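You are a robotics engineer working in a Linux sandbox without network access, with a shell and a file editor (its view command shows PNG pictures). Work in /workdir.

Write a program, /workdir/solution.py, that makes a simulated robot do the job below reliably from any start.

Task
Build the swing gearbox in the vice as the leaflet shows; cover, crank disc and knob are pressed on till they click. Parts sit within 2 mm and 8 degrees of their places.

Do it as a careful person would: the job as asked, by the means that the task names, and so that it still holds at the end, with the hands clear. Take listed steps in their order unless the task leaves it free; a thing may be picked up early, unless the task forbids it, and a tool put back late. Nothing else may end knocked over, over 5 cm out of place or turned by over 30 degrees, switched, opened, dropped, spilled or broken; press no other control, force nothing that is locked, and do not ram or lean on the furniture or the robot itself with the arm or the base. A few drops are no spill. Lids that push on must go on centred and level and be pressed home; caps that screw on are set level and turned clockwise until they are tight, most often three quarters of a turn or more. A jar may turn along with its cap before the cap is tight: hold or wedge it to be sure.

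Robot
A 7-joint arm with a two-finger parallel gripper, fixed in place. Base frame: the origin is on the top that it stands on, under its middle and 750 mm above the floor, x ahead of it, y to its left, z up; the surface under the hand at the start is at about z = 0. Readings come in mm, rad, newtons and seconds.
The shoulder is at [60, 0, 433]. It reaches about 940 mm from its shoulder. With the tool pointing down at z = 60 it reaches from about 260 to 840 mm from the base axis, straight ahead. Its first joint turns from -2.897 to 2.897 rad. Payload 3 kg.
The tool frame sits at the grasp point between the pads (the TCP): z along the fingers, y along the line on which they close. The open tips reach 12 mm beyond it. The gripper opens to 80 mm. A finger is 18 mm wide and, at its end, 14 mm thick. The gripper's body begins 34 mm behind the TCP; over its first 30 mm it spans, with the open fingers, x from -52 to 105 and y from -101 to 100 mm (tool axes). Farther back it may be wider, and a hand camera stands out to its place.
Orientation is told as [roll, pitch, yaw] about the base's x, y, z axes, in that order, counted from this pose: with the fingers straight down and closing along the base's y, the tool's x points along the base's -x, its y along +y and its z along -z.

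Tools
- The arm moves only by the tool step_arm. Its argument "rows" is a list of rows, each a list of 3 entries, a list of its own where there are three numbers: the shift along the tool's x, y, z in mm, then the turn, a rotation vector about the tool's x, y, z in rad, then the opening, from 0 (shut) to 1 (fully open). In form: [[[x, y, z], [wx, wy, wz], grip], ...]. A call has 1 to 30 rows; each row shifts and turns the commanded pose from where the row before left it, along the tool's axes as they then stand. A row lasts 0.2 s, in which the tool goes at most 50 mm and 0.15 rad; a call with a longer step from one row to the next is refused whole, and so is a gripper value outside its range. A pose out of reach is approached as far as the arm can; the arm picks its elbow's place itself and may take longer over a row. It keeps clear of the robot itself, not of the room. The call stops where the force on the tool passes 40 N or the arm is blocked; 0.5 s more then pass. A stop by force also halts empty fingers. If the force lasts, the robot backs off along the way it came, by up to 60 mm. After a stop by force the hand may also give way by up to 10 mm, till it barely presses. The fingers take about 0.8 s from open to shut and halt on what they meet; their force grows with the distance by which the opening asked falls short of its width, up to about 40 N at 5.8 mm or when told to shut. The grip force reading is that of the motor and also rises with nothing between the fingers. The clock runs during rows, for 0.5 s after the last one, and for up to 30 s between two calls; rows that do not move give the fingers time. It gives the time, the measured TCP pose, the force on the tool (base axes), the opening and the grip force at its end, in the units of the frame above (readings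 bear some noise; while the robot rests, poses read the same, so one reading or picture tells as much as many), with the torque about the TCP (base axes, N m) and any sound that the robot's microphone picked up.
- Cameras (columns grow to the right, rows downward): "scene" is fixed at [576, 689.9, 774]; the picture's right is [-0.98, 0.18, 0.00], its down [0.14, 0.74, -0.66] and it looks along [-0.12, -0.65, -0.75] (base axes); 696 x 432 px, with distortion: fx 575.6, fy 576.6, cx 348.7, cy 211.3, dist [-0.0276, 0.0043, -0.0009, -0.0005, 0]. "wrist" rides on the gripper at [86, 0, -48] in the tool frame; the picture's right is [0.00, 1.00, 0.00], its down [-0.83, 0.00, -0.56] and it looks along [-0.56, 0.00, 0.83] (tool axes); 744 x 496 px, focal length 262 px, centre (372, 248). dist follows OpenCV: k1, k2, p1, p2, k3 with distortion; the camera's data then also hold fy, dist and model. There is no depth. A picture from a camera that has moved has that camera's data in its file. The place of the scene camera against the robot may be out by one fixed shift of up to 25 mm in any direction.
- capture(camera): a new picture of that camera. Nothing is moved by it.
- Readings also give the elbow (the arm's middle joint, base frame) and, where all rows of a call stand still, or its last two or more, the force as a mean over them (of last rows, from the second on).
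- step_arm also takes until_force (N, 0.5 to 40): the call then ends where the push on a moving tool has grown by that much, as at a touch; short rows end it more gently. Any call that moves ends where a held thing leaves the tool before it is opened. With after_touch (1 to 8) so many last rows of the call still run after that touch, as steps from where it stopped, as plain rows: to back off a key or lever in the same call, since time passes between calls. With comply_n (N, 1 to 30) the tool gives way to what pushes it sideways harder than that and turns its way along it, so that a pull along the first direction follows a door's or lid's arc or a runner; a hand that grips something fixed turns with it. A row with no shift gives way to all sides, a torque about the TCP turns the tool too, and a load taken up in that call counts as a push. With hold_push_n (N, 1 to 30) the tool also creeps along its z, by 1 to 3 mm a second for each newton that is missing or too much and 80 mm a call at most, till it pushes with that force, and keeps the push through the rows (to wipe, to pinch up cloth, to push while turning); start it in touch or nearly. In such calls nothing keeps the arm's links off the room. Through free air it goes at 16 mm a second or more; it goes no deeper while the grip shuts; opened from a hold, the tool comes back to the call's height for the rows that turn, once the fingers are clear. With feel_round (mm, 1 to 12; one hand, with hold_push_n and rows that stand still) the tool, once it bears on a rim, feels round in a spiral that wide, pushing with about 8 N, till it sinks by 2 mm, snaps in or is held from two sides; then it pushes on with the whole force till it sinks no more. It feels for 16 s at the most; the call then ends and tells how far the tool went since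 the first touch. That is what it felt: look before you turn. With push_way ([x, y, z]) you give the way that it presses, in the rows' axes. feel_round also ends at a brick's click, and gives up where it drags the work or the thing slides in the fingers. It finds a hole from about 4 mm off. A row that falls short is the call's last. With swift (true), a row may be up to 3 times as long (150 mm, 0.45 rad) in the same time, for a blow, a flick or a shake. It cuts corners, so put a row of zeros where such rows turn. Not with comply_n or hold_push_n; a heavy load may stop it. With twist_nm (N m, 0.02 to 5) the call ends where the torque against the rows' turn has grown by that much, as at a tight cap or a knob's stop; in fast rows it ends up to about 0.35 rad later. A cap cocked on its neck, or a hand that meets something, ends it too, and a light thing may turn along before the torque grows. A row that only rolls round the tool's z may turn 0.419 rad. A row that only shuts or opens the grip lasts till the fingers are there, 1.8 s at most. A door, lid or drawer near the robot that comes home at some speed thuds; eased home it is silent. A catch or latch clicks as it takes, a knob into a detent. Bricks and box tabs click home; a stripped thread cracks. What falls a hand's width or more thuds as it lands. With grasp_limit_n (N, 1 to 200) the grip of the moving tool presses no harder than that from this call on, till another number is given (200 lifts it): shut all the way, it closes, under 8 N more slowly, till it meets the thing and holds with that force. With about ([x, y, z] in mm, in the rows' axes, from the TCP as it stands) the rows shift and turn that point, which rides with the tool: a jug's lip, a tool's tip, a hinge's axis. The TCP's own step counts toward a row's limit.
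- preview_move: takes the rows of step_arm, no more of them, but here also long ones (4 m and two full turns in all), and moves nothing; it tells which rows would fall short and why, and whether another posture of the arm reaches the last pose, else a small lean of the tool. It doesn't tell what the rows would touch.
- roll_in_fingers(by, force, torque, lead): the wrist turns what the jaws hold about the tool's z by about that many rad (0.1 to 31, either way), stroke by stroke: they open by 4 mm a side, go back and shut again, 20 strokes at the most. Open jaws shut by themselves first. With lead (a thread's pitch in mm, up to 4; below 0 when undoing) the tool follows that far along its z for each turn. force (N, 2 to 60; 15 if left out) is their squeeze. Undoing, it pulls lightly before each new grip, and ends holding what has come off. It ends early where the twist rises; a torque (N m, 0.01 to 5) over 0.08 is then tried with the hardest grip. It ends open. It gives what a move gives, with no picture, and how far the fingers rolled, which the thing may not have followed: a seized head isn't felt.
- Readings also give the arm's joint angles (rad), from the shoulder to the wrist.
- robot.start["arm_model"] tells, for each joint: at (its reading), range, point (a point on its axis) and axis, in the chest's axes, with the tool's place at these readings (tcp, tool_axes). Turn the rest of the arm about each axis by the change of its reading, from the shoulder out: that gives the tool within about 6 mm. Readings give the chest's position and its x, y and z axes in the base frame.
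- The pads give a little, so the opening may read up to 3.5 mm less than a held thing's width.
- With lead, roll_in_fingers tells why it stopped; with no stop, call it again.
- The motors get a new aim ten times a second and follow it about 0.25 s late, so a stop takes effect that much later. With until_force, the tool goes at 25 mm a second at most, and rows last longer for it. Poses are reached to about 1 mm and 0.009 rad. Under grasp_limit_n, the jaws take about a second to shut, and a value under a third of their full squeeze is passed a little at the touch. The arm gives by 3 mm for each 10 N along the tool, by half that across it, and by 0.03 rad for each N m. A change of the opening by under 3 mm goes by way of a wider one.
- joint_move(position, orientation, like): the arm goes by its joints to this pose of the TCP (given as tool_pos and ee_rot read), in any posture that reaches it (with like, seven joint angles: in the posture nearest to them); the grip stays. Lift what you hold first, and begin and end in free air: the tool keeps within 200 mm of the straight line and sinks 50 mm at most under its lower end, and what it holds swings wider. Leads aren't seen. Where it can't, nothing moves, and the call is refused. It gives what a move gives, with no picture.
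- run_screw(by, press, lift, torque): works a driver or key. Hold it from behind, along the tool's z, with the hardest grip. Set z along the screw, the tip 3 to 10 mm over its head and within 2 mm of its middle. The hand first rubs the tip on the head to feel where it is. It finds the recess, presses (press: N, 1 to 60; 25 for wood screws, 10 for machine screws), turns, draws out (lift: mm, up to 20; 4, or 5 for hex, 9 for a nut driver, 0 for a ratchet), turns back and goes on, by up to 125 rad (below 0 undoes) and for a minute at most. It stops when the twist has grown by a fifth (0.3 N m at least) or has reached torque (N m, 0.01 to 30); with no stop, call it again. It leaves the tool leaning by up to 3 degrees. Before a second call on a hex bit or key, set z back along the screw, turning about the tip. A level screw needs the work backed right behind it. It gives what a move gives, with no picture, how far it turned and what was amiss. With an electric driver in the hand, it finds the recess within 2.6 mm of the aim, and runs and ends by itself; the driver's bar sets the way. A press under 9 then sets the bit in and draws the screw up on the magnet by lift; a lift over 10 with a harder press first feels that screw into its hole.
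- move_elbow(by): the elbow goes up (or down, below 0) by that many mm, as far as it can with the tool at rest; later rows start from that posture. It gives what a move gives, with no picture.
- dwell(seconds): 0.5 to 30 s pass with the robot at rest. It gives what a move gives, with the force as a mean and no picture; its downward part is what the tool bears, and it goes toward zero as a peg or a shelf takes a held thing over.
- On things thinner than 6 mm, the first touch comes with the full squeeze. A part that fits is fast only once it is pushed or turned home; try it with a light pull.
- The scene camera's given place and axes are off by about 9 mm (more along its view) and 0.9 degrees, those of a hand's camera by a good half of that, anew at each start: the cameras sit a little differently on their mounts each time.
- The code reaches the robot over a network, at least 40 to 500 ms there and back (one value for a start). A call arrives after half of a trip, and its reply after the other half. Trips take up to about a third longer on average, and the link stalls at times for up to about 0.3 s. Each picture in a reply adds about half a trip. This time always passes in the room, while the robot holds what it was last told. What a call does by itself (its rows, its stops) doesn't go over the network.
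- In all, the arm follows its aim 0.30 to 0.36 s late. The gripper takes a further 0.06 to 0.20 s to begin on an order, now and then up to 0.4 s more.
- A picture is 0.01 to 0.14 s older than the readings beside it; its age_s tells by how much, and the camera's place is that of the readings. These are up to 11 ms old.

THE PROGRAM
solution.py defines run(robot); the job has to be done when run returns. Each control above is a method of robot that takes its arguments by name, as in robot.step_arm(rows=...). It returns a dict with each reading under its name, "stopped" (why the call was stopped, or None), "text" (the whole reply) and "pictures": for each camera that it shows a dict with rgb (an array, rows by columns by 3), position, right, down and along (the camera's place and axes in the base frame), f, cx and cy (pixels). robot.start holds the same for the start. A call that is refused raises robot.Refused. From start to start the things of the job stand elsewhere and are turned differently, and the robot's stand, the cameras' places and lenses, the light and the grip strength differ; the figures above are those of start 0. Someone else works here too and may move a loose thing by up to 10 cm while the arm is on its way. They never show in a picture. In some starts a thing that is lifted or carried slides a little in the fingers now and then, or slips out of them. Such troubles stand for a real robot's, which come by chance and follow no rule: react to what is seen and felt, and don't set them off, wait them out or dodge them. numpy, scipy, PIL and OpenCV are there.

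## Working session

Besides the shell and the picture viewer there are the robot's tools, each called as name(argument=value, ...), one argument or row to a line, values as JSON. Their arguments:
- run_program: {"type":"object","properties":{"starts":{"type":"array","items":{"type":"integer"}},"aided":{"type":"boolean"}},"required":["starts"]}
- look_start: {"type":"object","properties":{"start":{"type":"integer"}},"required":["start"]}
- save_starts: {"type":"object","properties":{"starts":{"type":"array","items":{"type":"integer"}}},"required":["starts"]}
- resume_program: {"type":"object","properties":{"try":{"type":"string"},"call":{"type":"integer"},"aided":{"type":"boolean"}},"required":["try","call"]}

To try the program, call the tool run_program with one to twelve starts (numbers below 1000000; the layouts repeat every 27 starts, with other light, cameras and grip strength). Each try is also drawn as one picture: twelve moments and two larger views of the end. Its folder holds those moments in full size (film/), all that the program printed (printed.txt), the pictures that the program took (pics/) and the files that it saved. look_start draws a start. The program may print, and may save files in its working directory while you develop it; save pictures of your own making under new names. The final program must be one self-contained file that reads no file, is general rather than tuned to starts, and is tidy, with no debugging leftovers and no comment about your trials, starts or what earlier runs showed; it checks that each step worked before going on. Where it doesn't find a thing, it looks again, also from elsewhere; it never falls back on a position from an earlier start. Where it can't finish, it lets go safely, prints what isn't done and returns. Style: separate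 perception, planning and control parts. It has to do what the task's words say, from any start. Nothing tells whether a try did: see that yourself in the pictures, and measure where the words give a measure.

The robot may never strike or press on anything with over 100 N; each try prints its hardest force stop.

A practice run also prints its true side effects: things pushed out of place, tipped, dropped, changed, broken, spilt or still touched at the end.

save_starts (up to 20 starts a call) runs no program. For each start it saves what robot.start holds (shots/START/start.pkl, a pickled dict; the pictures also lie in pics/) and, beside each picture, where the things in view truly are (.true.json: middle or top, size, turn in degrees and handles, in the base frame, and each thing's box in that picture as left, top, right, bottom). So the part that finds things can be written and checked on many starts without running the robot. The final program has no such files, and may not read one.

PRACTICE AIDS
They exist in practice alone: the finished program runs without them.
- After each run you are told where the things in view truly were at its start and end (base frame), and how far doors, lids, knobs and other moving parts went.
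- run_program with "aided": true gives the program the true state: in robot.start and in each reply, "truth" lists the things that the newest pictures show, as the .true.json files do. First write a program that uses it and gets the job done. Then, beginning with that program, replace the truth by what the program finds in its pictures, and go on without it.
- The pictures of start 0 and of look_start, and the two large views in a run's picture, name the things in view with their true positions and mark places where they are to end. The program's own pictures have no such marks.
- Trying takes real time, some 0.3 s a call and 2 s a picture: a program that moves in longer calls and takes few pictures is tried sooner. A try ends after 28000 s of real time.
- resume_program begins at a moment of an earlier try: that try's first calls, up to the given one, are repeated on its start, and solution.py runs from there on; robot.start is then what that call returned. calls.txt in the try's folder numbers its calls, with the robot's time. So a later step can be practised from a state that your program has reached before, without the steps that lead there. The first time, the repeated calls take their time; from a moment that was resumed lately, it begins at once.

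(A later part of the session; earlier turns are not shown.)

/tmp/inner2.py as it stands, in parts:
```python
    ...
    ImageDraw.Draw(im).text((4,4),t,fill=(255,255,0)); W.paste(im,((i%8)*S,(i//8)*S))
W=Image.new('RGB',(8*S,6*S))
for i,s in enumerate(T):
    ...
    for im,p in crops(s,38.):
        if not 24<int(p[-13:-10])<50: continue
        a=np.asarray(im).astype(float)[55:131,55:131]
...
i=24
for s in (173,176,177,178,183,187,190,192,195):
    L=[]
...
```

View /tmp/inner2.png

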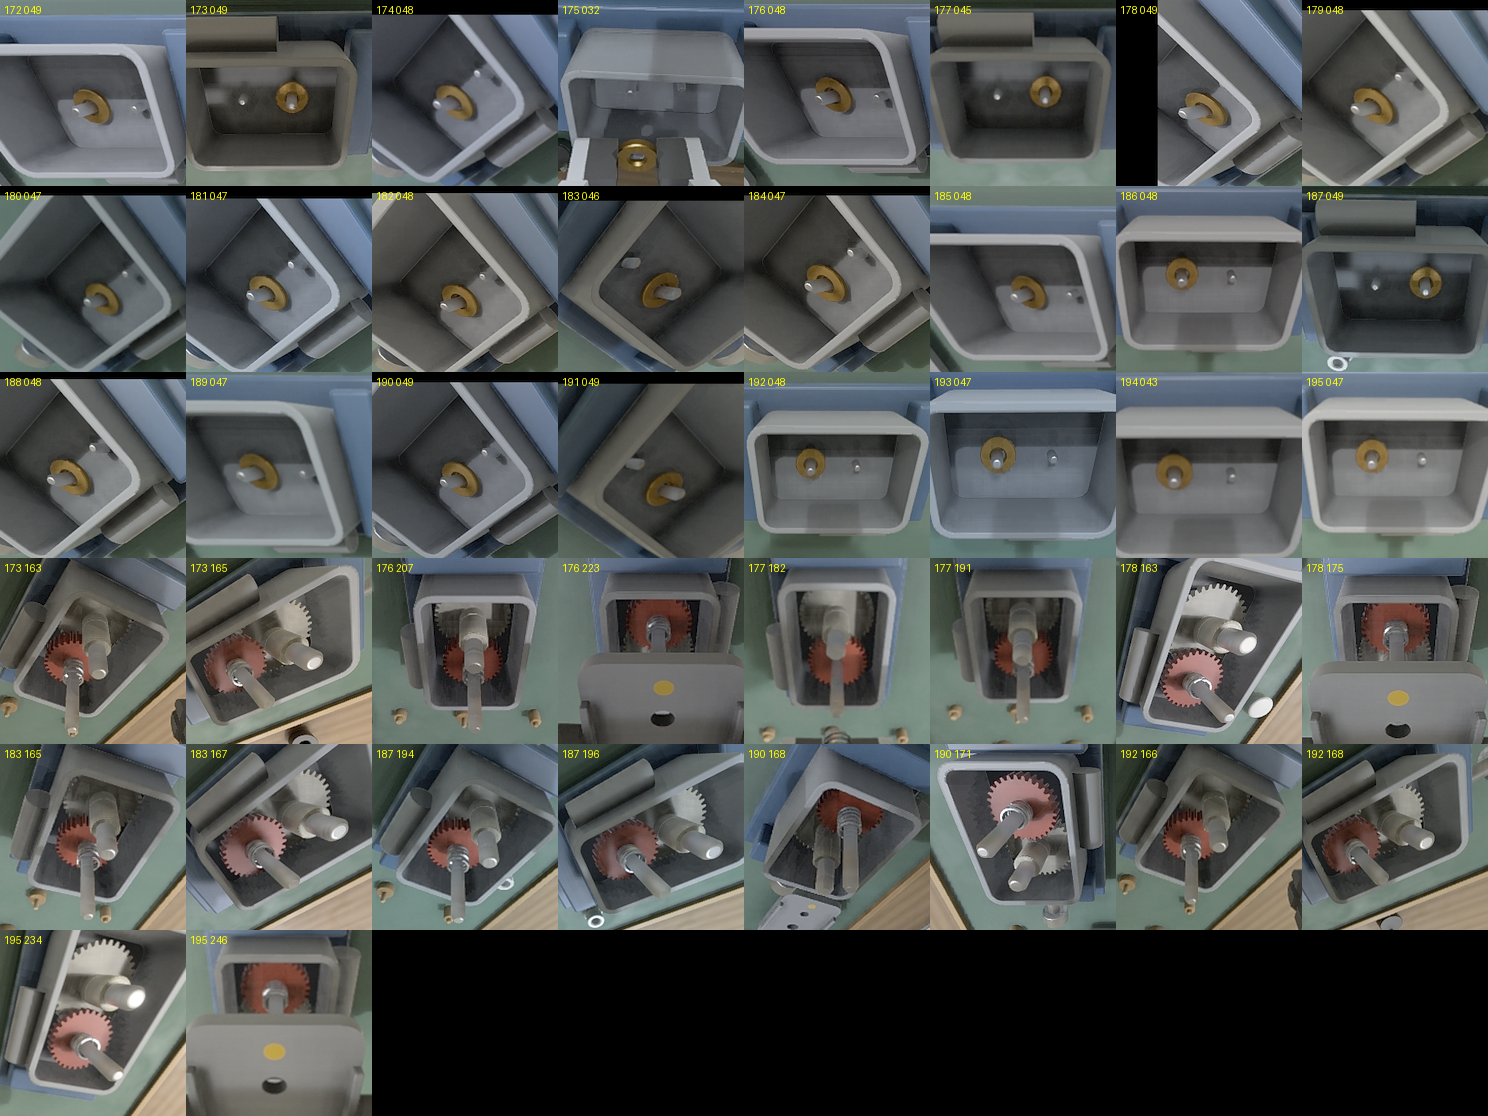

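```bash
cd /workdir && python3 -c "
from PIL import Image
import numpy as np,glob
a=[p for p in sorted(glob.glob('runs/060_start175/pics/*_wrist.png')) if int(p[-13:-10])>32][:2]
b=[p for p in sorted(glob.glob('runs/060_start177/pics/*_wrist.png')) if int(p[-13:-10])>191][:2]
print(a,b)
W=Image.new('RGB',(1488,992))
for i,p in enumerate(a+b):
    x=np.asarray(Image.open(p).convert('RGB'))/255.
    W.paste(Image.fromarray((x**0.6*255).astype('uint8')),(744*(i%2),496*(i//2)))
W.save('/tmp/two.png')"
```

```text
['runs/060_start175/pics/070_wrist.png', 'runs/060_start175/pics/073_wrist.png'] ['runs/060_start177/pics/193_wrist.png', 'runs/060_start177/pics/199_wrist.png']
```

View /tmp/two.png

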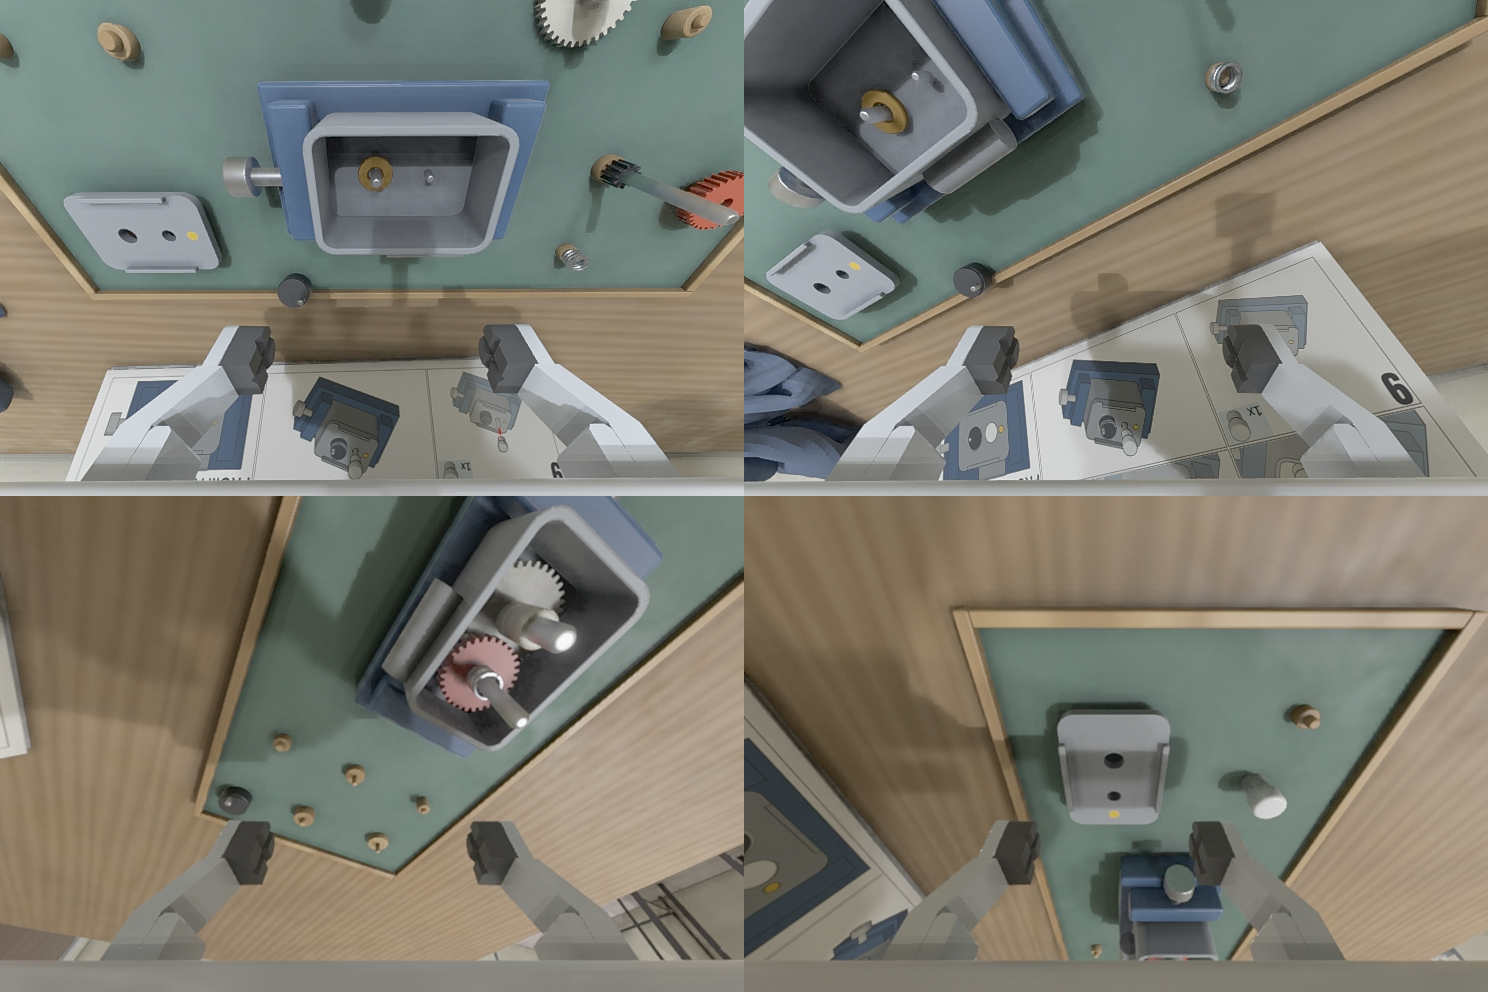

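run_program(
  starts=[196,197,198],
)

```text
start 196: the program ran to its end; ended at 524 s after 304 calls; force stops 0; side effects: none; picture: runs/062_start196/film.png
truly, at the start (base frame, mm): thrust washer middle [385.0, 160.0, 20.0], turned 0.0 degrees; crank gear middle [251.0, 107.0, 21.0], turned 140.0 degrees; clutch shaft middle [385.0, 220.0, 42.0], turned 0.0 degrees; worm wheel middle [325.0, 235.0, 20.0], turned 0.0 degrees; clutch spring middle [385.0, 275.0, 20.0], turned 0.0 degrees; gearbox cover middle [645.0, 255.0, 21.0], turned 0.0 degrees; crank disc middle [772.0, 181.0, 8.0], turned -84.0 degrees; pull knob middle [493.0, 374.0, 11.0], turned 54.0 degrees; gearbox housing middle [508.0, 215.0, 35.0], turned 0.0 degrees; gearbox tray middle [500.0, 215.0, 11.0], turned 0.0 degrees; gearbox leaflet middle [505.0, 517.0, 133.0], turned -3.0 degrees
truly, at the end (base frame, mm): clutch shaft middle [487.0, 215.0, 60.0], turned 0.0 degrees; gearbox cover middle [500.0, 215.0, 67.0], turned 0.0 degrees; crank disc middle [511.0, 215.0, 76.0], turned -1.0 degrees; pull knob middle [487.0, 215.0, 90.0], turned 54.0 degrees; gearbox housing middle [508.0, 215.0, 35.0], turned 0.0 degrees; gearbox tray middle [500.0, 215.0, 11.0], turned 0.0 degrees; gearbox leaflet middle [505.0, 517.0, 133.0], turned -3.0 degrees
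crank disc: it is no longer where it was.
The gearbox is built.

start 197: the program ran to its end; ended at 587 s after 299 calls; force stops 0; side effects: none; picture: runs/062_start197/film.png
truly, at the start (base frame, mm): thrust washer middle [565.0, -210.0, 20.0], turned -180.0 degrees; crank gear middle [516.0, -393.0, 21.0], turned 81.0 degrees; clutch shaft middle [565.0, -270.0, 42.0], turned -180.0 degrees; worm wheel middle [625.0, -285.0, 20.0], turned -180.0 degrees; clutch spring middle [565.0, -325.0, 20.0], turned 180.0 degrees; gearbox cover middle [305.0, -305.0, 21.0], turned 180.0 degrees; crank disc middle [387.0, -182.0, 18.0], turned -96.0 degrees; pull knob middle [354.0, -252.0, 19.0], turned 100.0 degrees; blue work shorts middle [-5.0, -340.0, 29.0], its own corners (two of the hem, then the upper outer ends) [[-51.0, -306.0, 2.0], [-40.0, -402.0, 1.0], [-46.0, -408.0, 35.0], [-92.0, -341.0, 1.0]], the middle of its top edge [6.0, -429.0, 55.0], 24% lying open; gearbox housing middle [442.0, -265.0, 35.0], turned 180.0 degrees; gearbox tray middle [450.0, -265.0, 11.0], turned 180.0 degrees; gearbox leaflet middle [418.0, -549.0, 133.0], turned -174.0 degrees
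truly, at the end (base frame, mm): gearbox cover middle [449.0, -265.0, 67.0], turned -180.0 degrees; crank disc middle [438.0, -264.0, 76.0], turned 180.0 degrees; pull knob middle [461.0, -265.0, 90.0], turned -90.0 degrees; gearbox housing middle [441.0, -265.0, 35.0], turned 180.0 degrees; gearbox tray middle [450.0, -265.0, 11.0], turned 180.0 degrees; gearbox leaflet middle [418.0, -549.0, 133.0], turned -174.0 degrees
The gearbox is built.

start 198: the program ran to its end; ended at 535 s after 317 calls; force stops 0; side effects: none; picture: runs/062_start198/film.png
truly, at the start (base frame, mm): thrust washer middle [583.0, 286.0, 20.0], turned -135.0 degrees; crank gear middle [739.0, 262.0, 33.0], turned 162.0 degrees; clutch shaft middle [626.0, 244.0, 42.0], turned -135.0 degrees; worm wheel middle [679.0, 276.0, 20.0], turned -135.0 degrees; clutch spring middle [665.0, 205.0, 20.0], turned -135.0 degrees; gearbox cover middle [467.0, 35.0, 21.0], turned -135.0 degrees; crank disc middle [648.0, 117.0, 13.0], turned -162.0 degrees; pull knob middle [519.0, 317.0, 11.0], turned 176.0 degrees; gearbox housing middle [535.0, 160.0, 35.0], turned -135.0 degrees; gearbox tray middle [541.0, 166.0, 11.0], turned -135.0 degrees
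truly, at the end (base frame, mm): clutch shaft middle [549.0, 174.0, 60.0], turned -135.0 degrees; gearbox cover middle [540.0, 165.0, 67.0], turned -135.0 degrees; crank disc middle [532.0, 157.0, 76.0], turned -136.0 degrees; pull knob middle [549.0, 174.0, 90.0], turned 178.0 degrees; gearbox housing middle [534.0, 159.0, 35.0], turned -135.0 degrees; gearbox tray middle [541.0, 166.0, 11.0], turned -135.0 degrees; gearbox leaflet middle [681.0, -84.0, 133.0], turned -130.0 degrees
pull knob: it is no longer where it was.
The gearbox is built.
```

```bash
cd /workdir && python3 - <<'E'
import re
s=open('/tmp/inner2.py').read()
s=re.sub(r'T=\{.*?\}\n','T={196:(500,215),197:(449,-265),198:(540,165)}\n',s,flags=re.S,count=1)
s=s.replace('06[01]','062').replace('S=186','S=300').replace('(8*S,6*S)','(3*S,3*S)').replace('i%8','i%3').replace('i//8','i//3').replace('i=24','i=3').replace('(173,176,177,178,183,187,190,192,195)','T').replace('<50: continue','<60: continue')
exec(s)
E
cmp solution.py runs/062_start198/solution.py && echo same
```

```text
same
```

View /tmp/inner2.png

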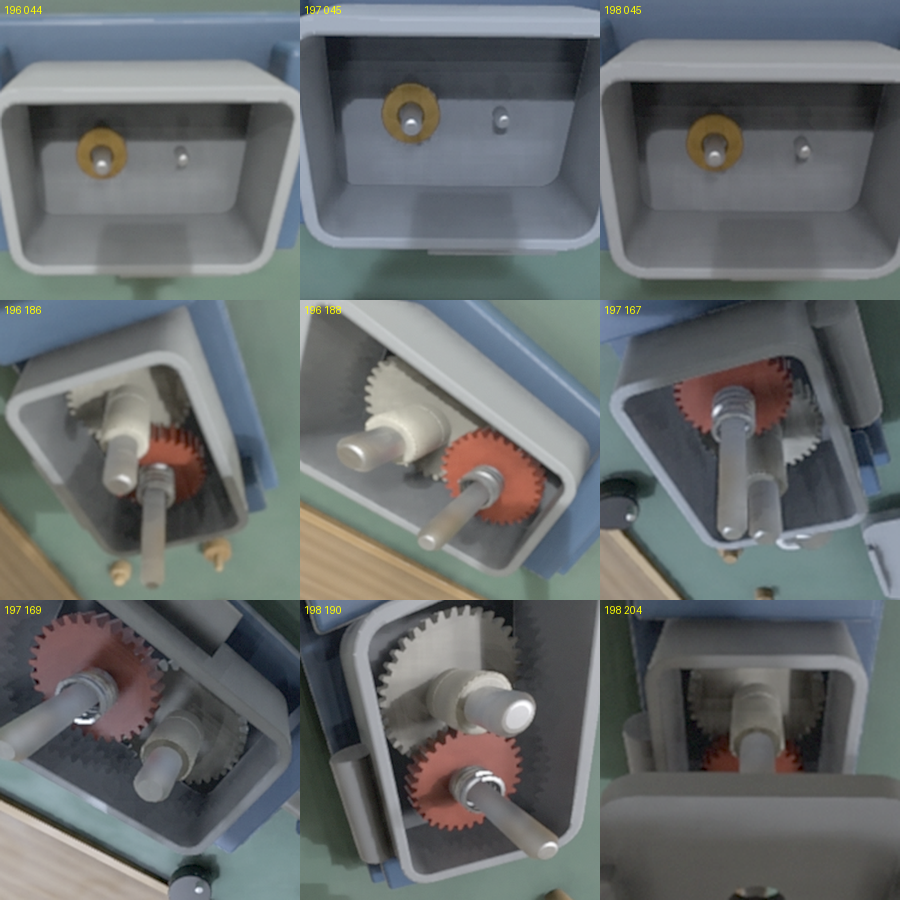

